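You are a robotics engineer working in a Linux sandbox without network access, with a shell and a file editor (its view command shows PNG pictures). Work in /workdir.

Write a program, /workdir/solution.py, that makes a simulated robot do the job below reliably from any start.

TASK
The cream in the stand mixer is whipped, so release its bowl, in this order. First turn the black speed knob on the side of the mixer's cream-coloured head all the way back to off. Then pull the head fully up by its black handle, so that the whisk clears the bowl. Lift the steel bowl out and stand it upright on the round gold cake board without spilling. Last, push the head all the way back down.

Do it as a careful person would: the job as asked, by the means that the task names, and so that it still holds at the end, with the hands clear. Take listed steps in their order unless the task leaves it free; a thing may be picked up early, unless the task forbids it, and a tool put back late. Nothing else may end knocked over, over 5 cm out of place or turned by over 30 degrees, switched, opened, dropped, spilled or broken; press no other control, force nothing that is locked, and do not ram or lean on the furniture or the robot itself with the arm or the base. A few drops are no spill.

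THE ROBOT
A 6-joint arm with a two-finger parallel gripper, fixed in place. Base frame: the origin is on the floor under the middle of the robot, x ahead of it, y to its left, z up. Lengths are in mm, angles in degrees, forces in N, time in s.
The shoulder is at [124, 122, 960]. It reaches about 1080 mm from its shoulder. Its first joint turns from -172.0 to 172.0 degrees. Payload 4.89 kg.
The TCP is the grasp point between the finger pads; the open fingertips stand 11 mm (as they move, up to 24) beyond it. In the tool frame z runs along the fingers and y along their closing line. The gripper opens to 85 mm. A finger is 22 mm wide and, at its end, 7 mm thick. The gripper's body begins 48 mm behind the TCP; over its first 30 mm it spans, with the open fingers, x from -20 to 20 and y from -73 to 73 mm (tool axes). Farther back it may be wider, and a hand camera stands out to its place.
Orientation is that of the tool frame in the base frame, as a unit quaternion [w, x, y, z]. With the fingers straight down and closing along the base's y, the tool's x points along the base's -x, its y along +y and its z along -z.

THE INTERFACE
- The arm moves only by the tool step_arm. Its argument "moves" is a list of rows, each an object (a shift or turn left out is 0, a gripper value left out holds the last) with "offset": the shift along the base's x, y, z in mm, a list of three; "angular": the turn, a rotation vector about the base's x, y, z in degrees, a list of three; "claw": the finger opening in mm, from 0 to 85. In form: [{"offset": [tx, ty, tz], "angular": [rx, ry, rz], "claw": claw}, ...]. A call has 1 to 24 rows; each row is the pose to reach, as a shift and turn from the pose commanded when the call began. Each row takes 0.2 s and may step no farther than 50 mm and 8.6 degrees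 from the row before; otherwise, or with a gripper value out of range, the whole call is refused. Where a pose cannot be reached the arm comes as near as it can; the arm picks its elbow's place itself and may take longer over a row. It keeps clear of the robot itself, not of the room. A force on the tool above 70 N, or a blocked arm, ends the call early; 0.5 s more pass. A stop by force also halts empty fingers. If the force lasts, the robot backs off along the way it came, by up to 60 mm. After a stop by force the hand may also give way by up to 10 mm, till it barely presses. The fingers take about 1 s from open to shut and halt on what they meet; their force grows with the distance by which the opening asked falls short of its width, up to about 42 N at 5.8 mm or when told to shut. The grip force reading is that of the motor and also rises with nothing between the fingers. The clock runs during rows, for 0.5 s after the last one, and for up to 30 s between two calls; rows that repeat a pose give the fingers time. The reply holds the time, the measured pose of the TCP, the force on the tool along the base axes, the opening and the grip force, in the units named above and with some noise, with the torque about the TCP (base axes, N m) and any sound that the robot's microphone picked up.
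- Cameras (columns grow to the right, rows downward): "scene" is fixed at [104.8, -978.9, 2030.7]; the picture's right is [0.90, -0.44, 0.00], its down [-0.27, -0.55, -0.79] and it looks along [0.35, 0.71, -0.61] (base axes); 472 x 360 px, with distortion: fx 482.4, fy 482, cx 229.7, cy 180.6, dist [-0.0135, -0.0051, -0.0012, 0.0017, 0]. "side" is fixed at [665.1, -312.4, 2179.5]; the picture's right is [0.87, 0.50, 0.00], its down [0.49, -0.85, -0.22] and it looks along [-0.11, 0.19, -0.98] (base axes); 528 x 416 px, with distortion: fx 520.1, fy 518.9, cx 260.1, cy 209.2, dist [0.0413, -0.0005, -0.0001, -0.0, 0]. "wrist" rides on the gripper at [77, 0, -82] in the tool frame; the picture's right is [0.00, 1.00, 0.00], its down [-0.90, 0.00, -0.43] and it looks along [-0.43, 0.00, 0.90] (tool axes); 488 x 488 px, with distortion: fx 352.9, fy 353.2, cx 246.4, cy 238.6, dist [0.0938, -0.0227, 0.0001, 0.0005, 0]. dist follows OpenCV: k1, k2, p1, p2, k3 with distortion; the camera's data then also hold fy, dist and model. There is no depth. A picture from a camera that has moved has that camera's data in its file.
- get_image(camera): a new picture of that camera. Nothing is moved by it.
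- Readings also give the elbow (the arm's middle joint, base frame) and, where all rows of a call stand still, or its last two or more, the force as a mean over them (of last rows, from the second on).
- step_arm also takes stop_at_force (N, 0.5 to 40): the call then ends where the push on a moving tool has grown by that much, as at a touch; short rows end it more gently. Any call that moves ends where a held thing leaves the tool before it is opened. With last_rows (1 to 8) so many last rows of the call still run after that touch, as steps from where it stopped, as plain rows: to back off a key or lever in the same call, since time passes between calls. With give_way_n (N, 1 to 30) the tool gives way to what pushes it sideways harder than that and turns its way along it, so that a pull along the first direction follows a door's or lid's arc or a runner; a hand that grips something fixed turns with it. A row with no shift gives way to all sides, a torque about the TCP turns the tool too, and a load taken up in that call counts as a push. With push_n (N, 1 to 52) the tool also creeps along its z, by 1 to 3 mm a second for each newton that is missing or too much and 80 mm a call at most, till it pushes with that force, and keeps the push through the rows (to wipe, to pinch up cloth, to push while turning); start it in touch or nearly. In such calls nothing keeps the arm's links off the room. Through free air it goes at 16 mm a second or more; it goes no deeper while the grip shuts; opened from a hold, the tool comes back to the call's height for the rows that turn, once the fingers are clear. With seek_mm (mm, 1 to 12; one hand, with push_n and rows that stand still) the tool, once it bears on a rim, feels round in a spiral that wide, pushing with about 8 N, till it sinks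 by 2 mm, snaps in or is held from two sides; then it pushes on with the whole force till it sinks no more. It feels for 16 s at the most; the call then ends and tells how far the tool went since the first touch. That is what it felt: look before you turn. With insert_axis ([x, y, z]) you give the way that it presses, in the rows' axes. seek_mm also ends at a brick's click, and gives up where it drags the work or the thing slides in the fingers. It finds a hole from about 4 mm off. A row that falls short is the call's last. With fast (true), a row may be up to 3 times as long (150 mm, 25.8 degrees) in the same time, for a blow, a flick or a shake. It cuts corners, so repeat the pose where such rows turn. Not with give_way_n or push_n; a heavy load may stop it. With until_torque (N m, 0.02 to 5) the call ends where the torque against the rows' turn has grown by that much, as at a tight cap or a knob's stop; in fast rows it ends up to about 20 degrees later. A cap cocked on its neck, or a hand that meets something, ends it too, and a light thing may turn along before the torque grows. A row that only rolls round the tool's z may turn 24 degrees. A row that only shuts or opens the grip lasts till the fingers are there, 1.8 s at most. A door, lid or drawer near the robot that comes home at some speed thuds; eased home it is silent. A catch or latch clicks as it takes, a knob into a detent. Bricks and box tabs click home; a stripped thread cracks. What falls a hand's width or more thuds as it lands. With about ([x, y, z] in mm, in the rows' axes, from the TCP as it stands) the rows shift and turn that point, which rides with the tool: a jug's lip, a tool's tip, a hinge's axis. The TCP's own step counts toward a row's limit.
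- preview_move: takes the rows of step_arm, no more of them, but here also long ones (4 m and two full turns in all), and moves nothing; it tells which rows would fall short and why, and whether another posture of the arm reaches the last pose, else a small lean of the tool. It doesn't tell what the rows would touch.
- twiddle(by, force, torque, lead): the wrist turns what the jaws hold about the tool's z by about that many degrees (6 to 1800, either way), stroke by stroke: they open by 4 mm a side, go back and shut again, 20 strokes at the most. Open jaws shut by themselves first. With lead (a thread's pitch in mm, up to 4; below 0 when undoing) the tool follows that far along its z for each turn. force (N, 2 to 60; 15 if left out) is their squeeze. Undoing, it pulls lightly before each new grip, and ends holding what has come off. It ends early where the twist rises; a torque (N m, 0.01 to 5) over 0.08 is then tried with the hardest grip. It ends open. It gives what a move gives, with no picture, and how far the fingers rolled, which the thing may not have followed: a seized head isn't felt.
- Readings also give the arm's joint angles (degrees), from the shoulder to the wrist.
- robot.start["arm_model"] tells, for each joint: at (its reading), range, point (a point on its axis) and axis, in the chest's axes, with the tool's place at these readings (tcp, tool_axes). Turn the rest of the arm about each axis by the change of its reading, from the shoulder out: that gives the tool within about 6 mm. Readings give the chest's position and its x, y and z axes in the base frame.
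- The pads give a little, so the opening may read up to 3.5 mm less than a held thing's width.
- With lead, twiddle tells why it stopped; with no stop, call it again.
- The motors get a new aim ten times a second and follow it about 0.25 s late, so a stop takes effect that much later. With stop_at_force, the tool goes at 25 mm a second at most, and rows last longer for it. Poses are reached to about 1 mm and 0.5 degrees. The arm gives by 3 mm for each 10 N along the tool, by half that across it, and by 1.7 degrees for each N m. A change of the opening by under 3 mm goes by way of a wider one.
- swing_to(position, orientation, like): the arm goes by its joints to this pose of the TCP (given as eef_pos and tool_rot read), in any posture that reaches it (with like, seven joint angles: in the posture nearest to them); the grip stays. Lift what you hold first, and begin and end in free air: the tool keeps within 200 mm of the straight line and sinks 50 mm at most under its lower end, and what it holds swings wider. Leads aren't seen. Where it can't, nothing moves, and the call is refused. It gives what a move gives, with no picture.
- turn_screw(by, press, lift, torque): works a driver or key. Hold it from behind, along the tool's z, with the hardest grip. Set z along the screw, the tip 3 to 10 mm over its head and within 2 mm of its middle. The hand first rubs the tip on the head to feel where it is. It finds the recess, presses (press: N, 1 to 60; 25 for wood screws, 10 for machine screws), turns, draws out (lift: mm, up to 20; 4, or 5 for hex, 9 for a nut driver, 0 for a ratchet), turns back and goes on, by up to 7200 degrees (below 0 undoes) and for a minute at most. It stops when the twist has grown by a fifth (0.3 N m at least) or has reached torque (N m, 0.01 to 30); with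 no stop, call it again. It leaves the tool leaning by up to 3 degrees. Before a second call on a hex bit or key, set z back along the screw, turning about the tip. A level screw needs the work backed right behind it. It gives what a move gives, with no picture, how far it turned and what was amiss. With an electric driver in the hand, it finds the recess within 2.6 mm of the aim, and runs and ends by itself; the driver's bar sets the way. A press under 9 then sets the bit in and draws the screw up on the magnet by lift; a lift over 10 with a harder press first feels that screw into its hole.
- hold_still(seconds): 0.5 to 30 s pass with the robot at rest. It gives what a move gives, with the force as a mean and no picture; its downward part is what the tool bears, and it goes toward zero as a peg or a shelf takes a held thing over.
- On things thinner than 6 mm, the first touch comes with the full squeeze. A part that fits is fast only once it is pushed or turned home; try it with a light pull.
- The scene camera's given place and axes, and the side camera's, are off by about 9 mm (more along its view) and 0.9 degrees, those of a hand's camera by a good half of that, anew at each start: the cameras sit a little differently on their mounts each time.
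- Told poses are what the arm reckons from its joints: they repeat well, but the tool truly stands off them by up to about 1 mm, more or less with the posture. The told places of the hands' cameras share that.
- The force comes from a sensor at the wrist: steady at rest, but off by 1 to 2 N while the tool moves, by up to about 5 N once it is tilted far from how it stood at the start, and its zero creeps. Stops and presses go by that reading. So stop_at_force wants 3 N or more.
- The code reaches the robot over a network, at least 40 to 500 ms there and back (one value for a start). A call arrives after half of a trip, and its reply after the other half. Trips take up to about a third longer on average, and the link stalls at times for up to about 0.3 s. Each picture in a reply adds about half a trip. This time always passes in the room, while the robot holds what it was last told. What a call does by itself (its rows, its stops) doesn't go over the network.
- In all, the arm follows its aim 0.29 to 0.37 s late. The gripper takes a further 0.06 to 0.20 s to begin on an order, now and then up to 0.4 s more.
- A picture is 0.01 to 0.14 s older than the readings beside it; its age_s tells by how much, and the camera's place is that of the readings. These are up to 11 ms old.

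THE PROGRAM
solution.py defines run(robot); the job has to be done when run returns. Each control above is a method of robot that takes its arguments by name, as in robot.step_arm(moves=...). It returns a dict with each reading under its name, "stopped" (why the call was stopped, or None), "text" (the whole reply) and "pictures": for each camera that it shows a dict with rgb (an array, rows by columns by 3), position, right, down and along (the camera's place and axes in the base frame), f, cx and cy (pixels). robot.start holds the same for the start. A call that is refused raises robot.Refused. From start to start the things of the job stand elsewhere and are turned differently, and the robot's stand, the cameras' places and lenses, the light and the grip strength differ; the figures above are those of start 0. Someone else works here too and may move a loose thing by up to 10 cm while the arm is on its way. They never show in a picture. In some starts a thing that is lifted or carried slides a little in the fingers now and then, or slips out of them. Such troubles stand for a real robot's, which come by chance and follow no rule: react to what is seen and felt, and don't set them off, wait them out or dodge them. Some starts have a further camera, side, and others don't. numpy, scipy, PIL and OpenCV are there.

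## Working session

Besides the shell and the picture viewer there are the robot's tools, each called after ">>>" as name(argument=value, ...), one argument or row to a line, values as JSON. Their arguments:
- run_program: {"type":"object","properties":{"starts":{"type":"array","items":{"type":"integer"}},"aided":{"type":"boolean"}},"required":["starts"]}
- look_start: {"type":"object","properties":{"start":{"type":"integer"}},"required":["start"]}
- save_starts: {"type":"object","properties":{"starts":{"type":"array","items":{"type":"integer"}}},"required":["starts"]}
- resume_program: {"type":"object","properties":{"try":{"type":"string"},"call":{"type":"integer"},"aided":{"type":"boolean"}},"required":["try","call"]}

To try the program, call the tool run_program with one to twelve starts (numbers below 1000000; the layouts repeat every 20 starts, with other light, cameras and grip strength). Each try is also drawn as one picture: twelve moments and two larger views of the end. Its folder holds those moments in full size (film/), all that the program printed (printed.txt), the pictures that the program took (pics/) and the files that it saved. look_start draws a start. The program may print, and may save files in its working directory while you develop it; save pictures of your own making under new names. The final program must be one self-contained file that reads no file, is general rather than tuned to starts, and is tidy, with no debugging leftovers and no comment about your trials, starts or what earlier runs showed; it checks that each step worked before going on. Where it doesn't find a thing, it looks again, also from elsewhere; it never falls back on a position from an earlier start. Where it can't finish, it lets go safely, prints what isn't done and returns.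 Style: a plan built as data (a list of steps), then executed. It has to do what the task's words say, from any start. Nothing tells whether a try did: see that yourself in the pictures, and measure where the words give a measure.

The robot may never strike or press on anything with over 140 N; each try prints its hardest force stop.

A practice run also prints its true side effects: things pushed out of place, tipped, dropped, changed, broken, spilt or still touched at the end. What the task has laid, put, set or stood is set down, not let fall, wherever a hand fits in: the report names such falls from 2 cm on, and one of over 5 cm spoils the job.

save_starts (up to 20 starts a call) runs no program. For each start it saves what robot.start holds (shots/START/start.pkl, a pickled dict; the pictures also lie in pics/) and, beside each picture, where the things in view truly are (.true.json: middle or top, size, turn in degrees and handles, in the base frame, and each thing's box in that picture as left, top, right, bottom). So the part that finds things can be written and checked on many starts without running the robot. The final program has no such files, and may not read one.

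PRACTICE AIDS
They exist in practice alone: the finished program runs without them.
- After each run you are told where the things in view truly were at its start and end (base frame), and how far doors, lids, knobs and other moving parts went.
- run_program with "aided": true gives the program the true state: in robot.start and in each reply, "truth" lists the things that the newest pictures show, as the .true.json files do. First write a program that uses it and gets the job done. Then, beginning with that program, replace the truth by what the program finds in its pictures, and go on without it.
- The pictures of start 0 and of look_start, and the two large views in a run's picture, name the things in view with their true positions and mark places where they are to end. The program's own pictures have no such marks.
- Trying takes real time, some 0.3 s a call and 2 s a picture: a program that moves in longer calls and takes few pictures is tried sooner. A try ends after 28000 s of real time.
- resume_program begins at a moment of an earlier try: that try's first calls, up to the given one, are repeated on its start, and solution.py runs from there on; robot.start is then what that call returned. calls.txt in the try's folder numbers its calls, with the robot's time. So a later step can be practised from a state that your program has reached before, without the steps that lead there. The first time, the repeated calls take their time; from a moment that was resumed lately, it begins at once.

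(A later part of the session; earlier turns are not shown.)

```bash
cd /workdir; cat dev/src.py
```

```text
"""Release the bowl of a stand mixer: knob off, head up, bowl onto the cake board, head down.

Poses are 4 x 4 matrices; lengths are in mm and angles in degrees. The mixer frame has its
origin on the worktop under the head's hinge, x toward the nose, y toward the knob, z up.
"""
from collections import namedtuple

import cv2
import numpy as np
from scipy.optimize import least_squares
from scipy.spatial.transform import Rotation

X, Y, Z = np.eye(3)

# The things, in the mixer frame.
WORKTOP_HEIGHT = 910.0  # a kitchen's usual height; the true one is measured with the mixer
VENT_CENTRE = np.array([42.0, 0.0, 349.0])
VENT_SLOTS, SLOT_PITCH, SLOT_WIDTH, SLOT_LENGTH = 6, 14.0, 7.0, 79.0
KNOB_ROOT = np.array([50.0, 62.0, 288.0])
KNOB_RADIUS, KNOB_BODY, KNOB_HEIGHT, KNOB_BAR = 14.5, 14.0, 24.5, 5.0
HINGE = np.array([0.0, 0.0, 232.0])
HANDLE_FROM_HINGE = np.array([300.0, 0.0, 56.0])
HEAD_DOWN, HEAD_UP = 0.0, 50.0
SEAT = np.array([205.0, 0.0, 40.0])
PLINTH_FRONT, PLINTH_SIDE = 310.0, 127.0
CLEAR_OF_WHISK = 450.0  # from this x on, the hand camera may pass the raised head
BOWL_HEIGHT, RIM_RADIUS, WALL_RADIUS = 150.0, 98.0, 96.0
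BOWL_WEIGHT = 8.0  # N, with the cream
BOARD_RADIUS, BOARD_TOP = 85.0, 3.0

# The hand.
FINGERTIP_CORNER = np.array([11.0, 0.0, 23.5])
HAND_CAMERA, HAND_CAMERA_PITCH = np.array([77.0, 0.0, -82.0]), 25.5
WRIST_BEHIND_TCP, EASY_REACH = 242.0, 850.0
SHUT_OPENING, FLUSH_OPENING = 1.5, 4.7  # fingers with nothing between them; flat on the bowl's wall
MAX_ROWS = 24

CARRY_HIGH, CARRY_LOW = 65.0, 40.0  # the bowl's foot over the worktop: at the plinth, elsewhere
ON_BOARD = 20.0  # how far the bowl may stand from the board's middle


class Trouble(Exception):
    """A step did not go as meant."""


# ---------------------------------------------------------------- geometry

def shift(offset):
    pose = np.eye(4)
    pose[:3, 3] = offset
    return pose


def turn(rotation_vector):
    pose = np.eye(4)
    pose[:3, :3] = Rotation.from_rotvec(rotation_vector, degrees=True).as_matrix()
    return pose


def facing(z_axis, x_hint):
    """The orientation with this z axis whose x axis is nearest to the hint."""
    z = np.asarray(z_axis, float) / np.linalg.norm(z_axis)
    y = np.cross(z, x_hint)
    y /= np.linalg.norm(y)
    pose = np.eye(4)
    pose[:3, :3] = np.column_stack([np.cross(y, z), y, z])
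    return pose


def place(pose, points):
    return np.asarray(points, float) @ pose[:3, :3].T + pose[:3, 3]


def difference(start, goal):
    """The shift and the rotation vector that lead from one pose to another."""
    rotation = Rotation.from_matrix(goal[:3, :3] @ start[:3, :3].T)
    return goal[:3, 3] - start[:3, 3], rotation.as_rotvec(degrees=True)


def line(start, goal, step, step_angle):
    """Evenly spaced poses from after the start up to the goal."""
    offset, rotation = difference(start, goal)
    count = int(max(np.linalg.norm(offset) / step, np.linalg.norm(rotation) / step_angle)) + 1
    origin = start[:3, 3]
    return [shift(origin + offset * part) @ turn(rotation * part) @ shift(-origin) @ start
            for part in np.linspace(0, 1, count + 1)[1:]]


def sweep(start, goal, step):
    """Evenly spaced values from after the start up to the goal."""
    return np.linspace(start, goal, int(abs(goal - start) / step) + 2)[1:]


def heading(angle):
    return np.array([np.cos(np.radians(angle)), np.sin(np.radians(angle)), 0.0])


def bearing_of(direction):
    return np.degrees(np.arctan2(direction[1], direction[0]))


def at_height(point, height):
    return np.array([point[0], point[1], height])


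def apart(a, b):
    return np.hypot(a[0] - b[0], a[1] - b[1])


# ---------------------------------------------------------------- tool poses, in the mixer frame

def viewpoint(eye, target, camera_side=X):
    """The pose that puts the hand camera at the eye, looking at the target."""
    camera = shift(eye) @ facing(np.subtract(target, eye), camera_side)
    return camera @ turn(HAND_CAMERA_PITCH * Y) @ shift(-HAND_CAMERA)


def knob_pose(twist, clear=0.0):
    """Fingers slanting down onto the knob, turned about its axis toward off by the twist."""
    slant = turn(42 * X) @ facing(-Y, Z)
    return (shift(KNOB_ROOT + (3.5 + clear) * Y) @ turn(twist * Y) @ slant
            @ shift(-FINGERTIP_CORNER))


def head_frame(angle):
    """The frame at the middle of the head's handle, with the head raised by the angle."""
    return shift(HINGE) @ turn(-angle * Y) @ shift(HANDLE_FROM_HINGE)


def handle_pose(angle, clear=0.0):
    """Fingers above and below the handle's bar, which may roll a little between them."""
    return (head_frame(angle) @ turn((angle / 2 - 20) * Y) @ facing(-X, -Y)
            @ shift(-(9 + clear) * Z))


def rim_pose(foot, bearing, clear=0.0, lean=32.0):
    """Fingers astride the rim at this bearing from the bowl's axis.

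    The hand leans along the rim, out from under the whisk, and a little outward against the sag.
    """
    return (shift(foot) @ turn((bearing + 90) * Z) @ shift([0, -WALL_RADIUS, BOWL_HEIGHT - 15])
            @ turn(3 * X) @ turn(lean * Y) @ facing(-Z, X) @ shift(-clear * Z))


HOME = shift([400, -20, 480]) @ facing([-0.45, 0, -1], X)
VENT_VIEWS = [viewpoint([200, 100, 520], VENT_CENTRE, [0.3, 1, 0]),
              viewpoint([290, 0, 525], VENT_CENTRE + 60 * X),
              viewpoint([175, -40, 535], VENT_CENTRE, -Y)]
ABOVE_KNOB = shift([130, 140, 420]) @ facing([-0.35, -0.45, -0.8], -Y)
BEFORE_NOSE = shift([380, 30, 420]) @ facing([-1, 0, -0.9], -Y)


# ---------------------------------------------------------------- seeing

class View:
    """A picture, with its camera placed in a chosen frame."""

    def __init__(self, picture, frame=np.eye(4), mount_error=np.zeros(6)):
        camera = shift(picture["position"])
        camera[:3, :3] = Rotation.from_matrix(
            np.column_stack([picture["right"], picture["down"], picture["along"]])).as_matrix()
        camera = camera @ shift(mount_error[:3]) @ turn(mount_error[3:])
        self.picture = picture
        self.to_camera = np.linalg.inv(camera) @ frame
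        self.eye = np.linalg.inv(self.to_camera)[:3, 3]

    def project(self, points):
        """Pixels of the points; NaN for those far outside the lens's field."""
        lens = self.picture
        k1, k2, p1, p2, k3 = lens.get("dist", np.zeros(5))
        local = place(self.to_camera, points)
        depth = np.where(local[..., 2] > 1, local[..., 2], np.nan)
        u, v = local[..., 0] / depth, local[..., 1] / depth
        r2 = u * u + v * v
        gain = np.where(r2 < 1.5, 1 + r2 * (k1 + r2 * (k2 + r2 * k3)), np.nan)
        u, v = (u * gain + 2 * p1 * u * v + p2 * (r2 + 2 * u * u),
                v * gain + 2 * p2 * u * v + p1 * (r2 + 2 * v * v))
        return np.stack([lens["cx"] + lens["f"] * u,
                         lens["cy"] + lens.get("fy", lens["f"]) * v], axis=-1)

    def sample(self, points):
        """Colours at a grid of points; NaN where the picture doesn't show them."""
        pixels = np.nan_to_num(self.project(points), nan=-10).astype(np.float32)
        return cv2.remap(np.float32(self.picture["rgb"]), pixels, None, cv2.INTER_LINEAR,
                         borderValue=(np.nan,) * 3)


def plane_grid(pose, half_size, spacing):
    """A square grid of points in the pose's xy plane; columns run along its x."""
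    ticks = spacing * np.arange(-round(half_size / spacing), round(half_size / spacing) + 1)
    columns, rows = np.meshgrid(ticks, ticks)
    return place(pose, np.stack([columns, rows, np.zeros_like(rows)], axis=-1))


def blur(image, sigma):
    return cv2.GaussianBlur(np.float32(image), (0, 0), sigma)


def brightness(colours):
    return np.log(colours.mean(axis=-1) + 10)


def yellowness(colours):
    red, green, blue = np.moveaxis(colours, -1, 0)
    return (np.minimum(red, green) - blue) / (np.maximum(red, green) + 20)


def local_contrast(grey, sigma):
    """The picture's detail, freed of slow changes in light and of glare."""
    seen = np.isfinite(grey)
    filled = np.where(seen, grey, 0)
    detail = np.where(seen, filled - blur(filled, sigma) / (blur(seen, sigma) + 1e-3), 0)
    return np.float32(detail / np.sqrt(blur(detail ** 2, sigma) + 6.0 ** 2))


def peak(scores):
    """The highest score, and how far (px) it lies from the middle."""
    _, score, _, where = cv2.minMaxLoc(scores)
    return score, np.array(where) - (np.array(scores.shape[::-1]) - 1) / 2


def best_match(image, pattern):
    """The peak of the pattern's correlation with an image of about unit contrast."""
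    image, pattern = np.float32(image), np.float32(pattern - pattern.mean())
    window = np.full(pattern.shape, 1 / pattern.size, np.float32)
    mean, square, product = (cv2.matchTemplate(a, b, cv2.TM_CCORR) for a, b in (
        (image, window), (image ** 2, window), (image, window * pattern / pattern.std())))
    return peak(product / np.sqrt(np.maximum(square - mean ** 2, 0.05)))


def vent_pattern(spacing):
    """The vent slots on the head's top, as local_contrast shows them."""
    x, y, _ = np.moveaxis(plane_grid(np.eye(4), 80, spacing), -1, 0)
    centres = SLOT_PITCH * (np.arange(VENT_SLOTS) - (VENT_SLOTS - 1) / 2)
    across = SLOT_WIDTH / 2 - np.abs(x[..., None] - centres).min(axis=-1)
    inside = np.minimum(across, SLOT_LENGTH / 2 - np.abs(y))
    grey = 200 - 150 * np.clip(inside / spacing + 0.5, 0, 1)
    margin = round(33 / spacing)
    return local_contrast(blur(grey, 1), 8 / spacing)[margin:-margin, margin:-margin]


def spot_vents(view, guess, half_size, turns, spacing):
    """Search a level plane round the guessed pose of the vents; gives a score and their pose."""
    pattern, found = vent_pattern(spacing), []
    for angle in turns:
        plane = guess @ turn(angle * Z)
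        grey = view.sample(plane_grid(plane, half_size, spacing)).mean(axis=-1)
        score, offset = best_match(local_contrast(grey, 8 / spacing), pattern)
        found.append((score, plane @ shift([*(offset * spacing), 0])))
    return max(found, key=lambda entry: entry[0])


VENT_MARKS = np.array([[x, y, 0.0] for x in (-35, 35) for y in (-35, 35)])


def vent_pixels(view, vents, spacing=0.5):
    """Where VENT_MARKS lie in the picture, to a fraction of a pixel; None if not seen well."""
    pattern = vent_pattern(spacing)
    image = local_contrast(view.sample(plane_grid(vents, 70, spacing)).mean(axis=-1), 8 / spacing)
    pattern_middle, image_middle = (len(pattern) - 1) / 2, (len(image) - 1) / 2
    warp = np.eye(3, dtype=np.float32)
    warp[:2, 2] = image_middle - pattern_middle
    try:
        score, warp = cv2.findTransformECC(
            pattern, image, warp, cv2.MOTION_HOMOGRAPHY,
            (cv2.TERM_CRITERIA_COUNT | cv2.TERM_CRITERIA_EPS, 60, 1e-5), None, 5)
    except cv2.error:
        return None
    if score < 0.85:
        return None
    marks = cv2.perspectiveTransform(VENT_MARKS[None, :, :2] / spacing + pattern_middle, warp)[0]
    marks = np.column_stack([(marks - image_middle) * spacing, np.zeros(len(marks))])
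    return view.project(place(vents, marks))


def fit_mixer(sightings, guess):
    """The mixer frame and the hand camera's mount error that best explain the vent sightings."""
    def frame(values):
        return guess @ shift(values[:3]) @ turn(values[3] * Z)

    def misfit(values):
        errors = [View(picture, frame(values), values[4:]).project(VENT_CENTRE + VENT_MARKS) - pixels
                  for picture, pixels in sightings]
        return np.concatenate([np.ravel(errors) / 0.3, values[4:7] / 4, values[7:] / 0.5])

    fit = least_squares(misfit, np.zeros(10))
    return frame(fit.x), fit.x[4:], 0.3 * np.sqrt(np.mean(fit.fun ** 2))


def knob_angle(view, spacing=0.5):
    """How far the knob is turned from off, by the outline of its bar; None if not seen."""
    face = shift(KNOB_ROOT + KNOB_HEIGHT * Y) @ facing(Y, X)
    grey = view.sample(plane_grid(face, 23, spacing)).mean(axis=-1)
    if np.isfinite(grey).mean() < 0.9:
        return None
    dark, light = np.nanpercentile(grey, [15, 70])
    image = np.clip((blur(np.nan_to_num(grey, nan=dark), 1) - dark) / (light - dark + 1), 0, 1)
    eye, half = place(np.linalg.inv(face), view.eye), round(19 / spacing)

    def paint(canvas, points, shade):
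        flat = eye[:2] + (points[:, :2] - eye[:2]) * eye[2] / (eye[2] - points[:, 2:])
        hull = cv2.convexHull(np.int32(np.round((flat / spacing + half) * 16)))
        cv2.fillConvexPoly(canvas, hull, shade, cv2.LINE_AA, 4)

    def box(xs, ys, zs):
        return np.array([[x, y, z] for x in xs for y in ys for z in zs], float)

    body = np.array([at_height(KNOB_RADIUS * heading(angle), z) for angle in range(0, 360, 10)
                     for z in (-KNOB_HEIGHT, KNOB_BODY - KNOB_HEIGHT)])
    bar = box([-KNOB_BAR / 2, KNOB_BAR / 2], [-KNOB_RADIUS, KNOB_RADIUS], [KNOB_BODY - KNOB_HEIGHT, 0])
    pointer = box([-1, 1], [-14, -6], [0.5])
    scores = {}
    for angle in range(-15, 136):
        canvas = np.full((2 * half + 1,) * 2, 255, np.uint8)
        paint(canvas, body, 0)
        paint(canvas, place(turn(-angle * Z), bar), 0)
        paint(canvas, place(turn(-angle * Z), pointer), 255)
        scores[angle] = best_match(image, blur(canvas, 1))[0]
    angle = max(scores, key=scores.get)
    return angle if scores[angle] > 0.8 else None


def head_angle(view, near):
    """How far the head is raised, by its black handle against the nose; None if not seen."""
    angles = near + np.arange(-7, 7, 0.1)
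    stripes = np.array([[0, y, z] for z in (-9, -3.5, 0, 3.5, 9) for y in range(-24, 25, 4)])
    shades = brightness(view.sample(np.array([place(head_frame(a), stripes) for a in angles])))
    shades = shades.reshape(len(angles), 5, -1)
    contrast = np.minimum(shades[:, 0], shades[:, 4]) - shades[:, 1:4].mean(axis=1)
    contrast = np.nan_to_num(contrast).mean(axis=1)
    best = contrast.argmax()
    if contrast[best] < 0.4:
        return None
    crest = (contrast > 0.7 * contrast[best]) & (np.abs(angles - angles[best]) < 2)
    return angles[crest].mean()


Circle = namedtuple("Circle", "score centre")


def find_circle(views, guess, half_size, radius, edges, spacing=1.5):
    """The best level circle near the guess; its score is the share of it that shows an edge.

    edges gives, for a picture's colours and a ring's inward directions, pairs to correlate.
    """
    x, y, _ = np.moveaxis(plane_grid(np.eye(4), radius + 6, spacing), -1, 0)
    ring = np.exp(-0.5 * (np.hypot(x, y) - radius) ** 2)
    ring /= ring.sum() * len(views)
    grid = plane_grid(shift(guess), half_size + radius + 6, spacing)
    score, offset = peak(sum(
        cv2.matchTemplate(np.float32(seen), np.float32(ring * wanted), cv2.TM_CCORR)
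        for view in views for seen, wanted in edges(view.sample(grid), np.arctan2(-y, -x))))
    return Circle(score, guess + np.append(offset * spacing, 0))


def gold_edges(colours, inward):
    """Edges that get yellower toward the inside."""
< truncated lines 359-428 >
...g.inv(self.frame), point)

    def follow(self, poses, claw=None, **stops):
        """Pass through the poses; gives the reason if the arm stopped before the last."""
        for first in range(0, len(poses), MAX_ROWS):
            batch, rows = poses[first:first + MAX_ROWS], []
            for pose in batch:
                offset, rotation = difference(self.frame @ self.aim, self.frame @ pose)
                rows.append({"offset": offset.tolist(), "angular": rotation.tolist()})
                if claw is not None:
                    rows[-1]["claw"] = claw
            self.reading = self.robot.step_arm(moves=rows, **stops)
            reason = self.reading["stopped"]
            if not reason and "out of reach" in self.reading["text"]:
                reason = "a pose is out of reach"
            self.aim = self.pose if reason else batch[-1]
            if reason:
                return reason
        return None

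    def move(self, *goals, step=35.0, step_angle=7.0, **options):
        """Go straight from goal to goal; any stop on the way is trouble."""
        poses = [self.aim]
        for goal in goals:
            poses += line(poses[-1], goal, step, step_angle)
        reason = self.follow(poses[1:], **options)
        if reason:
            raise Trouble(f"the arm stopped on its way ({reason})")

    def approach(self, goal):
        """Bring the open fingers up to a thing, slowly and stopping at any touch."""
        self.aim = self.pose
        self.move(goal, step=5.0, stop_at_force=8)

    def grip(self, opening):
        self.follow([self.aim], claw=opening)

    def back_off(self, distance):
        self.move(self.aim @ shift(-distance * Z), step=15.0)

    def bears(self):
        """The downward force on the resting tool."""
        self.reading = self.robot.hold_still(seconds=0.6)
        return -self.force[2]

    def picture(self, camera="wrist"):
        return self.robot.get_image(camera=camera)["pictures"][camera]

    def look(self):
        return View(self.picture(), self.frame, self.mount_error)


# ---------------------------------------------------------------- the job

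class Job:
    """The actions and checks of the plan, and what has been seen so far."""

    def __init__(self, robot):
        self.robot = robot
        self.arm = Arm(robot)
        self.mixer_found = False
        self.knob = None
        self.head = HEAD_DOWN
        self.bowl = SEAT
        self.board = None
        self.holding = False
        self.unladen = 0.0  # what the hand bore just before it took the bowl

    # Finding the mixer

    def lookout(self, target):
        """A pose high over the robot's own place from which the hand camera sees the target."""
        shoulder = self.arm.shoulder
        toward = heading(bearing_of(target - shoulder))
        eye = shoulder + np.clip(apart(target, shoulder) - 430, 230, 400) * toward + 580 * Z
        return viewpoint(eye, target - 100 * toward, -toward)

    def mixer_candidates(self):
        """Likely poses of the vents: from the fixed cameras first, then from looks around."""
        level = WORKTOP_HEIGHT + VENT_CENTRE[2]

        def spot(pictures):
            found = [spot_vents(View(picture), shift([650, 0, level]), 750, range(0, 180, 9), 2.5)
                     for picture in pictures]
            return [vents for score, vents in sorted(found, key=lambda entry: -entry[0])
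                    if score > 0.5]

        fixed = [camera for camera in self.robot.start["pictures"] if camera != "wrist"]
        yield from spot([self.robot.start["pictures"][camera] for camera in fixed])
        for bearing in (-25, 10, 45):
            self.arm.move(self.lookout(at_height(800 * heading(bearing), level)), claw=85)
            yield from spot([self.arm.picture(camera) for camera in ["wrist"] + fixed])

    def sight_vents(self, guess, half_size, turns):
        """The vents' pose, and a sighting of them, from where the hand is; None if not seen."""
        view = self.arm.look()
        _, vents = spot_vents(view, guess, half_size, turns, 1.5)
        pixels = vent_pixels(view, vents)
        return None if pixels is None else (vents, (view.picture, pixels))

    def locate_mixer(self):
        arm = self.arm
        arm.work_in(np.eye(4))
        for vents in self.mixer_candidates():
            if vents[:3, 0] @ (arm.shoulder - vents[:3, 3]) < 0:
                vents = vents @ turn(180 * Z)
            arm.move(self.lookout(vents[:3, 3]), claw=85)
            seen = self.sight_vents(vents, 120, range(-10, 11, 2))
            if seen:
                break
        else:
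            raise Trouble("the mixer is not to be seen")
        arm.work_in(seen[0] @ shift(-VENT_CENTRE))
        sightings = [seen[1]]
        for pose in VENT_VIEWS:
            arm.move(pose)
            seen = self.sight_vents(shift(VENT_CENTRE), 90, range(-4, 5, 2))
            if seen:
                sightings.append(seen[1])
        frame, mount_error, misfit = fit_mixer(sightings, arm.frame)
        self.mixer_found = len(sightings) >= 3 and misfit < 0.7
        if self.mixer_found:
            arm.work_in(frame)
            arm.mount_error = mount_error

    def mixer_is_known(self):
        return self.mixer_found

    # The speed knob

    def read_knob(self):
        for twist, clear in ((15, 100), (8, 90), (22, 110)):
            self.arm.move(knob_pose(twist, clear), claw=55)
            self.knob = knob_angle(self.arm.look())
            if self.knob is not None:
                return
        raise Trouble("the knob's setting is not to be seen")

    def switch_off(self):
        """Turn in short strokes, with a grip so light that it slips at the knob's stop."""
        arm = self.arm
        arm.move(ABOVE_KNOB, claw=55)
        self.read_knob()
        due = max(self.knob, 0) + 8
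        strokes = int(np.ceil(due / 28))
        for _ in range(strokes):
            arm.move(knob_pose(0, 35))
            arm.approach(knob_pose(0))
            arm.grip(27)
            if not 27.5 < arm.opening < 36:
                raise Trouble("the fingers missed the knob")
            arm.follow([knob_pose(twist) for twist in sweep(0, due / strokes, 2)], until_torque=0.6)
            arm.grip(55)
            arm.move(shift(35 * Y) @ arm.aim, step=15.0)

    def knob_is_off(self):
        self.read_knob()
        self.arm.move(ABOVE_KNOB)
        return abs(self.knob) <= 5

    # The head

    def read_head(self):
        """Measure the head's angle, looking along its arc from where it was last."""
        others = sorted(np.linspace(HEAD_DOWN, HEAD_UP, 6), key=lambda a: abs(a - self.head))
        for near in [self.head] + others:
            self.arm.move(handle_pose(near, 55), claw=45)
            angle = head_angle(self.arm.look(), near)
            if angle is not None:
                self.head = angle
                return
        raise Trouble("the head's handle is not to be seen")

    def swing_head(self, goal):
        """Lead the head by its handle along its arc, and ease it against the stop."""
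        arm = self.arm
        way = 1 if goal == HEAD_UP else -1
        self.read_head()
        arm.approach(handle_pose(self.head))
        arm.grip(0)
        if not 6 < arm.opening < 16:
            raise Trouble("the fingers missed the head's handle")
        nearly = goal - way * min(2.5, way * (goal - self.head))
        if not arm.follow([handle_pose(angle) for angle in sweep(self.head, nearly, 2.2)]):
            arm.follow([handle_pose(angle) for angle in sweep(nearly, goal + 2 * way, 0.2)],
                       stop_at_force=8)
        x, _, z = place(arm.pose, 9 * Z) - HINGE
        self.head = np.degrees(np.arctan2(z, x) - np.arctan2(*HANDLE_FROM_HINGE[::-2]))
        arm.grip(45)
        arm.back_off(30)

    def raise_head(self):
        self.arm.move(BEFORE_NOSE)
        self.swing_head(HEAD_UP)

    def lower_head(self):
        self.arm.move(HOME, handle_pose(self.head, 100))
        self.swing_head(HEAD_DOWN)

    def head_is_up(self):
        self.read_head()
        return abs(self.head - HEAD_UP) < 1

    def head_is_down(self):
        self.read_head()
        return abs(self.head - HEAD_DOWN) < 1

    # The bowl and the cake board

    def survey_bowl(self):
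        """Find the bowl, looking round where it was last; gives the views that show it."""
        for guess in (self.bowl, self.bowl - 120 * Y, self.bowl + 120 * X):
            views, toward = [], min(bearing_of(self.arm.shoulder - guess), 35)
            for bearing in (toward + 12, toward - 12):
                eye = at_height(guess + 290 * heading(bearing), 370)
                eye[0] = max(eye[0], CLEAR_OF_WHISK)
                self.arm.move(viewpoint(eye, at_height(guess, 90), heading(bearing)), claw=85)
                views.append(self.arm.look())
            bowl = find_bowl(views, guess, 170)
            if bowl is not None:
                self.bowl = bowl
                return views
        raise Trouble("the bowl is not to be seen standing upright")

    def survey_board(self):
        """Find the board on the free worktop beside the mixer."""
        for side in (-330, -200, -480):
            spot = np.array([280.0, side, 0])
            self.arm.move(viewpoint(at_height(spot + [190, 70, 0], 430), spot), claw=85)
            self.board = find_board([self.arm.look()], spot, 280)
            if self.board is not None:
                return
        raise Trouble("the cake board is not to be seen")

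    def grip_bearing(self, foot):
        """Where to hold the rim: away from the whisk, and turned toward the robot if far off."""
        for bearing in range(-78, 1, 6):
            wrist = rim_pose(foot, bearing, WRIST_BEHIND_TCP)[:3, 3]
            if np.linalg.norm(wrist - self.arm.shoulder) < EASY_REACH:
                break
        return bearing

    def pinch_rim(self, bearing):
        """Shut the fingers on the rim; gives how far apart they stay."""
        arm = self.arm
        arm.approach(rim_pose(self.bowl, bearing))
        self.unladen = arm.bears()
        arm.grip(0)
        return arm.opening

    def take_bowl(self):
        """Feel along the rim for a spot where the pads lie flush, and lift the bowl by it."""
        arm = self.arm
        first, openings = self.grip_bearing(self.bowl), {}
        arm.move(*(rim_pose(self.bowl, first, clear, lean=42) for clear in (190, 65)), claw=30)
        for bearing in (first, first - 8, first + 8):
            openings[bearing] = self.pinch_rim(bearing)
            if openings[bearing] < FLUSH_OPENING:
                break
            arm.grip(30)
        else:
            self.pinch_rim(min(openings, key=openings.get))
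        if not SHUT_OPENING < arm.opening < 12:
            raise Trouble("the fingers missed the bowl's rim")
        self.holding = True
        height = CARRY_HIGH if over_plinth(self.bowl) else CARRY_LOW
        self.carry(shift((height - self.bowl[2]) * Z) @ arm.aim, step=3.0)

    def carry(self, *goals, step=12.0):
        arm = self.arm
        try:
            arm.move(*goals, step=step, step_angle=3.0)
        finally:
            self.bowl = place(arm.pose @ np.linalg.inv(rim_pose(np.zeros(3), 0)), np.zeros(3))
        if arm.opening < SHUT_OPENING or arm.bears() - self.unladen < 0.7 * BOWL_WEIGHT:
            raise Trouble("the hand no longer bears the bowl")

    def carry_to_board(self):
        """Carry the bowl low: just over the plinth till clear of it, then just over the worktop."""
        def over(spot, height):
            foot = at_height(spot, height)
            return rim_pose(foot, self.grip_bearing(foot))

        near = [spot for spot in np.linspace(self.bowl, self.board, 50)
                if over_plinth(spot, margin=RIM_RADIUS)]
        if near:
            self.carry(over(near[0], CARRY_HIGH), over(near[-1], CARRY_HIGH),
                       over(near[-1], CARRY_LOW))
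        self.carry(over(self.board, CARRY_LOW))

    def set_down(self):
        """Lower the bowl until what is under it takes its weight, then let go."""
        arm = self.arm
        lowest = shift(-(self.bowl[2] + 12) * Z) @ arm.aim
        arm.follow(line(arm.aim, lowest, 1.5, 1.0), stop_at_force=5)
        for _ in range(8):
            if arm.bears() - self.unladen < 2:
                break
            arm.follow(line(arm.aim, shift(-3 * Z) @ arm.aim, 1.5, 1.0))
        self.holding = False
        arm.grip(30)
        arm.back_off(70)

    def move_bowl(self):
        self.arm.move(HOME, claw=85)
        if self.board is None:
            self.survey_board()
        self.survey_bowl()
        self.take_bowl()
        self.carry_to_board()
        board = find_board([self.arm.look()], self.board, 130)
        if board is not None and apart(board, self.board) > ON_BOARD:
            self.board = board
            self.carry_to_board()
        self.set_down()

    def bowl_is_on_board(self):
        views = self.survey_bowl()
        self.board = find_board(views, self.bowl, 130)
        return self.board is not None and apart(self.bowl, self.board) < ON_BOARD

    # Leaving

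    def withdraw(self):
        self.arm.move(BEFORE_NOSE, HOME, claw=85)

    def hand_is_clear(self):
        return np.linalg.norm(difference(self.arm.pose, HOME)[0]) < 20

    def let_go(self):
        """After trouble: set down what is held, open the fingers and draw back."""
        arm = self.arm
        if self.holding and arm.opening > SHUT_OPENING:
            self.set_down()
        else:
            self.holding = False
            arm.grip(min(85, arm.opening + 30))
            arm.back_off(60)


Step = namedtuple("Step", "name action check tries")

PLAN = [
    Step("find the mixer", Job.locate_mixer, Job.mixer_is_known, 3),
    Step("turn the speed knob to off", Job.switch_off, Job.knob_is_off, 4),
    Step("pull the head fully up", Job.raise_head, Job.head_is_up, 3),
    Step("stand the bowl on the cake board", Job.move_bowl, Job.bowl_is_on_board, 6),
    Step("push the head all the way down", Job.lower_head, Job.head_is_down, 3),
    Step("take the hand clear", Job.withdraw, Job.hand_is_clear, 2),
]


def carry_out(step, job):
    """Try the step until its check holds; tells whether it did."""
    for _ in range(step.tries):
        try:
            step.action(job)
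            if step.check(job):
                return True
            print(f"{step.name}: the check does not hold yet")
        except (Trouble, job.robot.Refused) as trouble:
            print(f"{step.name}: {trouble}")
            try:
                job.let_go()
            except (Trouble, job.robot.Refused) as further:
                print(f"letting go: {further}")
    return False


def run(robot):
    job = Job(robot)
    for index, step in enumerate(PLAN):
        if not carry_out(step, job):
            print("Not done:", "; ".join(later.name for later in PLAN[index:]))
            return
        print("Done:", step.name)
```

```bash
cd /workdir; cat dev/wrap.py; cat dev/sum.py; ls runs | tail -20; cat runs/010_start47/log.txt | head -150
```

```text
# ================================================================ dev logging
_run = run
import builtins


def _p(*a):
    with open('log.txt', 'a') as f: builtins.print(*a, file=f)


def print(*a):
    _p(*a)
    if not a[0].startswith('Done'): builtins.print(*a)



class _Log:
    def __init__(s, robot):
        s.r = robot; s.start = robot.start; s.Refused = robot.Refused; s.n = 0; s.job = None

    def __getattr__(s, name):
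        import inspect
        f = getattr(s.r, name)

        def call(**kw):
            out = f(**kw); s.n += 1
            tag = [x.function for x in inspect.stack(0)[1:] if x.function not in ('follow', 'move', 'picture', 'look', 'call', '<listcomp>')][:2]
            if name == 'get_image':
                _p(f'  [{s.n}] pic', tag); return out
            a = s.job.arm; p = place(np.linalg.inv(a.frame), out['eef_pos'])
            _p(f"  [{s.n}] t{out['t']:.0f}", '/'.join(tag), 'p', p.round(1), 'F', (a.frame[:3, :3].T @ out['wrist_force']).round(1),
                  'T', (a.frame[:3, :3].T @ out['wrist_torque']).round(2), 'w', out['gripper_width'], out['grip_force'], 'q', np.round(out['joint angles'])[[0, 3]],
                  (out['stopped'] or '')[:70], [l[:90] for l in out['text'].split('\n') if 'heard' in l or 'reach' in l] or '')
            return out
        return call


def _spy(name):
    f = globals()[name]

    def g(*a, **k):
        r = f(*a, **k)
        if name == 'fit_mixer': _p('   ==', name, r[0][:3, 3].round(1), round(bearing_of(r[0][:3, 0]), 2), r[1].round(2), round(r[2], 2), len(a[0]))
        elif name == 'spot_vents': _p('   ==', name, round(r[0], 2), r[1][:3, 3].round(1), round(bearing_of(r[1][:3, 0]), 1))
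        elif name == 'vent_pixels': r is None and _p('   == vent_pixels None')
        elif isinstance(r, Circle): _p('   ==', a[4].__name__, round(r.score, 2), r.centre.round(1), 'base', place(_L.job.arm.frame, r.centre).round(1))
        else: _p('   ==', name, r)
        return r
    globals()[name] = g


for _n in ('fit_mixer', 'spot_vents', 'vent_pixels', 'knob_angle', 'head_angle', 'find_circle'): _spy(_n)
_init = Job.__init__


def _i(self, robot):
    robot.job = self; _init(self, robot)


Job.__init__ = _i


def run(robot):
    global _L
    np.set_printoptions(suppress=True)
    _L = _Log(robot)
    builtins.print('cameras', list(robot.start['pictures']))
    _run(_L)
import sys,glob,re
for r in sorted(glob.glob(f'/workdir/runs/{sys.argv[1]}_*'),key=lambda x:int(x.split('start')[1])):
    L=open(r+'/log.txt').read()
    g=lambda p:re.findall(p,L)
    print(r.split('/')[-1],'z',g(r'fit_mixer \[.*? ([\d.]+) *\]'),'knob',g(r'knob_angle (\S+)'),'head',[x if x=='None' else round(float(x),1) for x in g(r'head_angle (\S+)')],'gold',g(r'gold_edges (\S+)'),'steel',[x for x in g(r'steel_edges (\S+)')])
    print('     pinch',g(r'grip/pinch_rim .*? w (\S+ \S+)'),'carry w',g(r'bears/carry .*? w (\S+)'),'down z',g(r'grip/set_down p \[.*? ([\d.]+) *\]'),[l for l in L.split('\n') if l and l[0] not in ' D'])
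009_start32
009_start33
009_start34
009_start35
009_start36
009_start37
009_start38
009_start39
010_start40
010_start41
010_start42
010_start43
010_start44
010_start45
010_start46
010_start47
010_start48
010_start49
010_start50
010_start51
   == spot_vents 0.91 [ 708.3 -270.5 1259. ] 135.0
   == spot_vents 0.87 [ 722.5 -259.9 1259. ] 135.0
  [1] t4 locate_mixer/carry_out p [ 406.9 -144.6 1495.8] F [-0.5 -0.1 -0.5] T [-0.02 -0.08  0.  ] w 85.1 0.0 q [-52.  51.]  
  [2] pic ['sight_vents', 'locate_mixer']
   == spot_vents 0.96 [ 725.3 -251.4 1259. ] 135.0
  [3] t7 locate_mixer/carry_out p [135.5  27.3 463.2] F [ 0.1  0.8 -1. ] T [-0.08  0.09  0.03] w 85.1 0.1 q [-27.  68.]  
  [4] pic ['sight_vents', 'locate_mixer']
   == spot_vents 0.93 [ 48.   6. 349.] 0.0
  [5] t11 locate_mixer/carry_out p [188.1  -0.  476.9] F [-0.   0.4  0. ] T [-0.07 -0.    0.  ] w 85.1 0.1 q [-25.  52.]  
  [6] pic ['sight_vents', 'locate_mixer']
   == spot_vents 0.98 [ 42.   0. 349.] 0.0
  [7] t14 locate_mixer/carry_out p [116.7  12.1 454.4] F [0.6 0.6 0.5] T [-0.05  0.04  0.  ] w 85.1 0.0 q [-35.  72.]  
  [8] pic ['sight_vents', 'locate_mixer']
   == spot_vents 0.96 [ 33.    4.5 349. ] 0.0
   == fit_mixer [ 751.8 -285.3  911.5] 135.13 [-5.88  2.41 -2.43  0.26 -0.01 -0.27] 0.17 4
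Done: find the mixer
  [9] t16 switch_off/carry_out p [130.  140.3 420.3] F [0.9 1.  1. ] T [-0.03  0.04 -0.02] w 55.3 0.1 q [-57.  75.]  
  [10] t18 read_knob/switch_off p [ 51.6 190.4 295.6] F [1.1 2.  3.4] T [ 0.21  0.05 -0.08] w 55.3 0.1 q [-66.  76.]  
  [11] pic ['read_knob', 'switch_off']
   == knob_angle 43
  [12] t20 switch_off/carry_out p [ 50.4 125.2 295. ] F [0.2 0.8 2.2] T [ 0.14  0.06 -0.04] w 55.3 0.0 q [-59.  66.]  
  [13] t22 approach/switch_off p [ 49.7  90.5 296.3] F [0.9 1.6 3.2] T [ 0.18  0.13 -0.11] w 55.3 0.0 q [-56.  67.]  
  [14] t25 grip/switch_off p [ 50.4  90.6 296.1] F [4.1 1.8 2.7] T [ 0.16  0.11 -0.18] w 30.4 10.7 q [-56.  67.]  
  [15] t28 switch_off/carry_out p [ 54.6  90.7 295.1] F [8.6 2.9 2.4] T [ 0.08 -0.13  0.17] w 30.4 11.5 q [-57.  88.]  
  [16] t30 grip/switch_off p [ 54.6  90.7 295.1] F [-0.1  1.5  1.9] T [ 0.08 -0.07  0.04] w 55.6 0.1 q [-57.  88.]  
  [17] t32 switch_off/carry_out p [ 52.9 125.3 295.7] F [0.3 1.1 1.3] T [ 0.05 -0.01 -0.01] w 55.6 0.1 q [-60.  87.]  
  [18] t34 switch_off/carry_out p [ 49.8 125.7 295.7] F [0.6 1.  2.3] T [ 0.16  0.08 -0.07] w 55.3 0.1 q [-59.  66.]  
  [19] t36 approach/switch_off p [ 49.4  90.3 296.2] F [1.1 1.6 3. ] T [ 0.18  0.13 -0.12] w 55.3 0.0 q [-56.  67.]  
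  [20] t38 grip/switch_off p [ 50.5  90.2 296.1] F [4.1 2.  2.8] T [ 0.2   0.13 -0.14] w 30.4 10.9 q [-56.  67.]  
  [21] t42 switch_off/carry_out p [ 55.2  90.5 296.8] F [9.4 2.  5. ] T [ 0.1  -0.21  0.18] w 30.4 10.4 q [-57.  88.]  ['heard: click']
  [22] t45 grip/switch_off p [ 55.3  90.5 296.8] F [0.8 1.1 2. ] T [ 0.13  0.01 -0.06] w 55.3 0.0 q [-57.  88.]  
  [23] t46 switch_off/carry_out p [ 53.2 125.3 295.5] F [1.5 1.9 2.7] T [ 0.13  0.04 -0.1 ] w 55.3 0.1 q [-60.  87.]  
  [24] t47 read_knob/knob_is_off p [ 51.7 190.  296.1] F [0.6 1.6 2.8] T [ 0.16 -0.   -0.04] w 55.3 0.0 q [-66.  76.]  
  [25] pic ['read_knob', 'knob_is_off']
   == knob_angle 1
  [26] t50 knob_is_off/carry_out p [129.3 139.9 420.4] F [0.3 1.4 1. ] T [-0.11  0.    0.03] w 55.3 0.0 q [-57.  74.]  
Done: turn the speed knob to off
  [27] t52 raise_head/carry_out p [380.   30.  420.7] F [ 0.1  0.3 -1.6] T [-0.02  0.18 -0.03] w 55.3 0.0 q [-10. 105.]  
  [28] t54 read_head/swing_head p [359.8   0.3 310.8] F [-0.4  0.  -2.3] T [ 0.03  0.27 -0.09] w 45.2 0.1 q [ -1. 131.]  
  [29] pic ['read_head', 'swing_head']
   == head_angle -0.10000000000002451
  [30] t57 approach/swing_head p [308.8  -0.3 289.9] F [ 0.7  0.4 -1.2] T [ 0.01  0.18 -0.03] w 45.2 0.0 q [ -8. 130.]  
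  [31] t59 grip/swing_head p [309.   -0.3 289.5] F [ 1.1  1.7 -2.2] T [0.29 0.28 0.29] w 10.8 27.5 q [ -8. 130.]  
  [32] t64 swing_head/raise_head p [168.9   0.  496.8] F [ 3.   1.1 -2.3] T [-0.01 -0.01 -0.11] w 10.8 27.7 q [-23.  74.]  
  [33] t68 swing_head/raise_head p [157.5   0.1 503.4] F [ 1.1  0.6 -1.6] T [-0.01  0.23  0.  ] w 10.8 28.5 q [-23.  70.] stopped in row 16: the force on the tool changed by as much as was ask 
  [34] t70 grip/swing_head p [157.5  -0.9 503.3] F [ 0.6  0.8 -0.7] T [-0.07  0.13  0.04] w 45.2 0.1 q [-23.  70.]  
  [35] t71 back_off/swing_head p [178.1  -1.  524.7] F [ 0.1  1.  -1.2] T [-0.09  0.13  0.05] w 45.2 0.0 q [-22.  68.]  
  [36] t72 read_head/head_is_up p [195.6  -0.8 541.5] F [ 0.5  0.2 -1.2] T [-0.01  0.16 -0.02] w 45.2 0.1 q [-22.  66.]  
  [37] pic ['read_head', 'head_is_up']
   == head_angle 49.6766599839929
Done: pull the head fully up
  [38] t76 move_bowl/carry_out p [399.1 -20.8 480. ] F [ 0.   0.6 -0.1] T [-0.08  0.01  0.02] w 85.1 0.0 q [-9. 71.]  
  [39] t78 survey_board/move_bowl p [ 395.6 -274.9  346.1] F [1.4 0.8 1.5] T [-0.11  0.21 -0.03] w 85.1 0.0 q [ 2. 57.]  
  [40] pic ['survey_board', 'move_bowl']
   == gold_edges 0.91 [ 365.5 -436.5    3. ] base [800.8 281.9 914.5]
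  [41] t82 survey_bowl/move_bowl p [372.3 128.  323.8] F [0.6 0.4 1.4] T [ 0.    0.   -0.02] w 85.1 0.1 q [-51. 107.]  
  [42] pic ['survey_bowl', 'move_bowl']
  [43] t84 survey_bowl/move_bowl p [384.3  58.7 320. ] F [-0.2  0.6  0.2] T [-0.09 -0.04  0.02] w 85.1 0.0 q [-30. 105.]  
  [44] pic ['survey_bowl', 'move_bowl']
   == steel_edges 0.92 [205.   0. 190.] base [ 606.5 -140.7 1101.5]
   == steel_edges 0.57 [173.5 -25.5 153. ] base [ 646.9 -144.9 1064.5]
  [45] t86 take_bowl/move_bowl p [267.7 -88.1 223.7] F [ 0.2  0.2 -0.9] T [-0.02  0.11 -0.01] w 30.8 0.0 q [-10. 114.]  
  [46] t90 approach/pinch_rim p [225.6 -93.9 174.5] F [ 0.8 -0.1 -0.7] T [ 0.    0.14 -0.03] w 30.8 0.1 q [-14. 108.]  
  [47] t91 bears/pinch_rim p [225.6 -94.1 174.6] F [ 0.6  0.3 -0.3] T [-0.03  0.08 -0.02] w 30.8 0.0 q [-14. 108.]  
  [48] t93 grip/pinch_rim p [225.8 -94.3 174.5] F [ 1.3 -1.1  0. ] T [-0.45 -0.2  -0.1 ] w 3.6 25.0 q [-14. 108.]  
  [49] t96 carry/take_bowl p [225.3 -94.  199.6] F [-0.5  0.2 -9.1] T [-0.82 -0.17 -0.03] w 4.3 24.6 q [-13. 105.]  
  [50] t97 bears/carry p [224.7 -94.4 199.3] F [ 0.1  0.7 -8.9] T [-0.91 -0.11  0.01] w 4.3 25.3 q [-13. 105.]  
  [51] t103 carry/carry_to_board p [ 306.6 -317.1  174.1] F [ 0.3 -0.8  0.5] T [-0.25  0.    0.02] w 3.6 24.0 q [ 9. 84.]  
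  [52] t104 bears/carry p [ 306.6 -317.   174.2] F [ 0.8 -0.9  0.1] T [-0.25  0.06  0.  ] w 3.6 24.5 q [ 9. 84.]  
stand the bowl on the cake board: the hand no longer bears the bowl
  [53] t107 set_down/let_go p [ 306.9 -317.   164.4] F [0.1 0.4 0.8] T [-0.2  -0.04  0.03] w 3.2 23.7 q [ 9. 85.] stopped in row 11: the force on the tool changed by as much as was ask 
  [54] t108 bears/set_down p [ 306.8 -317.1  164.4] F [-0.2  1.2  0.9] T [-0.21 -0.06  0.03] w 3.2 23.8 q [ 9. 85.]  
  [55] t110 grip/set_down p [ 306.9 -317.1  164.3] F [ 0.3  0.3 -0.2] T [-0.02  0.04  0.  ] w 30.1 0.0 q [ 9. 85.]  
  [56] t111 back_off/set_down p [ 343.4 -310.6  223.4] F [-0.1 -0.1 -0.5] T [ 0.    0.03 -0.05] w 30.1 0.0 q [12. 82.]  
  [57] t114 move_bowl/carry_out p [400.  -19.5 479.6] F [-0.3  0.1 -0.3] T [-0.01 -0.02 -0.03] w 84.8 0.0 q [-9. 71.]  
  [58] t117 survey_bowl/move_bowl p [416.3 -86.4 319.7] F [0.4 0.5 0.2] T [-0.07  0.06  0.  ] w 84.8 0.2 q [-10.  99.]  
  [59] pic ['survey_bowl', 'move_bowl']
  [60] t119 survey_bowl/move_bowl p [ 461.4 -150.9  320.2] F [0.5 0.6 0.8] T [-0.07  0.04  0.01] w 84.8 0.1 q [ 7. 93.]  
  [61] pic ['survey_bowl', 'move_bowl']
   == steel_edges 0.33 [ 339.5 -175.2  190. ] base [ 634.9   78.3 1101.5]
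   == steel_edges 0.91 [ 285.5 -220.2  153. ] base [ 704.9   72.1 1064.5]
  [62] t122 take_bowl/move_bowl p [ 348.2 -306.8  186. ] F [ 0.4  0.7 -0.1] T [-0.06  0.05  0.03] w 30.4 0.0 q [14. 93.]  
  [63] t125 approach/pinch_rim p [ 305.6 -314.4  138.2] F [ 0.1  0.6 -0.1] T [-0.05  0.02  0.03] w 30.4 0.0 q [ 9. 88.]  
  [64] t126 bears/pinch_rim p [ 305.6 -314.4  138.3] F [ 0.1  0.6 -0.1] T [-0.06  0.01  0.02] w 30.4 0.1 q [ 9. 88.]  
  [65] t128 grip/pinch_rim p [ 305.2 -314.6  138. ] F [-0.5 -0.4 -0.3] T [-0.59 -0.08  0.05] w 3.2 23.9 q [ 9. 88.]  
  [66] t131 carry/take_bowl p [ 305.5 -315.1  174.5] F [ 0.8  0.2 -8.3] T [-0.83 -0.1  -0.03] w 3.6 24.8 q [ 9. 84.]  
  [67] t133 bears/carry p [ 305.5 -315.1  174.6] F [ 0.6  0.3 -8.3] T [-0.84 -0.12 -0.01] w 3.6 24.3 q [ 9. 84.]  
  [68] t135 carry/carry_to_board p [ 305.9 -316.7  175.2] F [-0.4  0.4 -8.4] T [-0.86 -0.21  0.  ] w 3.6 24.1 q [ 9. 83.]  
  [69] t136 bears/carry p [ 305.8 -316.6  175.3] F [ 0.1  0.1 -8.6] T [-0.83 -0.14 -0.02] w 3.6 24.2 q [ 9. 83.]  
  [70] t141 carry/carry_to_board p [ 413.8 -520.1  175.7] F [-0.1  0.8 -8.1] T [-0.82 -0.42  0.04] w 3.6 24.3 q [23. 55.]  
  [71] t142 bears/carry p [ 413.7 -520.   175.5] F [-0.2  0.9 -7.8] T [-0.82 -0.48  0.05] w 3.6 24.1 q [23. 55.]  
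  [72] pic ['move_bowl', 'carry_out']
   == gold_edges 0.09 [ 370. -435.    3.] base [796.5 284.  914.5]
  [73] t148 set_down/move_bowl p [ 414.2 -520.7  140.3] F [ 1.1 -0.9 -7. ] T [-0.62 -0.24 -0.07] w 3.6 24.9 q [23. 58.]  
  [74] t150 set_down/move_bowl p [ 414.1 -520.5  140.2] F [ 1.2 -1.1 -5.8] T [-0.68 -0.34 -0.05] w 3.6 24.1 q [23. 58.] stopped in row 3: the force on the tool changed by as much as was aske 
  [75] t151 bears/set_down p [ 414.  -520.4  140.2] F [ 1.2 -0.5 -6.8] T [-0.63 -0.36 -0.07] w 3.6 24.4 q [23. 58.]  
  [76] t152 set_down/move_bowl p [ 414.7 -520.6  140. ] F [ 1.1 -2.3 -1. ] T [-0.66 -0.35 -0.02] w 3.2 23.9 q [23. 58.]  
  [77] t154 bears/set_down p [ 414.7 -520.6  140. ] F [ 1.3 -2.2 -1.4] T [-0.69 -0.33 -0.01] w 3.2 23.6 q [23. 58.]  
  [78] t156 grip/set_down p [ 415.2 -521.2  139.3] F [-0.1  0.7 -0.1] T [-0.08 -0.01  0.04] w 30.1 0.0 q [23. 58.]  
  [79] t158 back_off/set_down p [ 448.1 -504.3  196. ] F [0.5 0.4 0.2] T [-0.03  0.04 -0.02] w 30.1 0.2 q [25. 58.]  
  [80] t160 survey_bowl/bowl_is_on_board p [ 494.8 -297.4  319.3] F [0.9 0.6 0.8] T [-0.04  0.08 -0.02] w 85.1 0.0 q [16. 79.]  
  [81] pic ['survey_bowl', 'bowl_is_on_board']
  [82] t162 survey_bowl/bowl_is_on_board p [ 540.  -362.1  320.6] F [ 0.1 -0.1  0.1] T [ 0.01  0.01 -0.02] w 85.1 0.1 q [26. 64.]  
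  [83] pic ['survey_bowl', 'bowl_is_on_board']
   == steel_edges 0.42 [ 416.8 -397.6  190. ] base [ 737.   290.5 1101.5]
   == steel_edges 0.93 [ 364.3 -435.1  153. ] base [ 800.7  280.  1064.5]
   == gold_edges 0.43 [ 365.8 -435.1    3. ] base [799.6 281.1 914.5]
Done: stand the bowl on the cake board
  [84] t168 lower_head/carry_out p [252.5  -2.  560. ] F [ 0.6  0.6 -0.5] T [-0.04  0.08  0.  ] w 85.1 0.0 q [-20.  65.]  
  [85] t170 lower_head/carry_out p [228.4   1.  573.9] F [-0.1  1.  -1.1] T [-0.08  0.07  0.05] w 85.1 0.1 q [-20.  62.]  
  [86] t171 read_head/swing_head p [197.    0.5 542.2] F [ 0.4  0.6 -0.4] T [-0.05  0.08  0.01] w 45.2 0.0 q [-22.  66.]  
  [87] pic ['read_head', 'swing_head']
   == head_angle 49.57665998399287
  [88] t174 approach/swing_head p [157.4   0.3 503. ] F [ 0.1  0.3 -1. ] T [-0.01  0.11 -0.02] w 45.2 0.1 q [-24.  71.]  
  [89] t176 grip/swing_head p [157.8   0.1 503. ] F [1.3 0.7 0. ] T [ 0.04 -0.02 -0.04] w 10.8 28.2 q [-23.  71.]  
  [90] t181 swing_head/lower_head p [306.   -0.1 304.1] F [ 2.5 -0.2 -2.5] T [0.27 0.38 0.09] w 10.8 27.3 q [ -8. 128.]  
  [91] t186 swing_head/lower_head p [309.   -0.3 289.5] F [-0.1 -0.6  0.2] T [0.09 0.2  0.03] w 10.8 27.9 q [ -8. 130.] stopped in row 19: the force on the tool changed by as much as was ask ['heard: click']
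  [92] t187 grip/swing_head p [308.   -0.1 289.6] F [-0.1  0.5 -0.7] T [ 0.02  0.08 -0.02] w 45.2 0.2 q [ -8. 130.]  
  [93] t188 back_off/swing_head p [336.8   0.2 299.4] F [-0.2  0.8 -2.5] T [-0.02  0.32  0.  ] w 45.2 0.0 q [ -4. 131.]  
  [94] t190 read_head/head_is_down p [360.1   0.9 308.3] F [-1.   2.4 -2. ] T [-0.08  0.2   0.22] w 45.2 0.0 q [ -1. 131.]  
  [95] pic ['read_head', 'head_is_down']
   == head_angle -0.08950629622672579
Done: push the head all the way down
  [96] t194 withdraw/carry_out p [399.8 -20.1 479.5] F [-0.5  0.9 -0.1] T [-0.11 -0.07  0.03] w 85.1 0.0 q [-9. 72.]  
Done: take the hand clear
```

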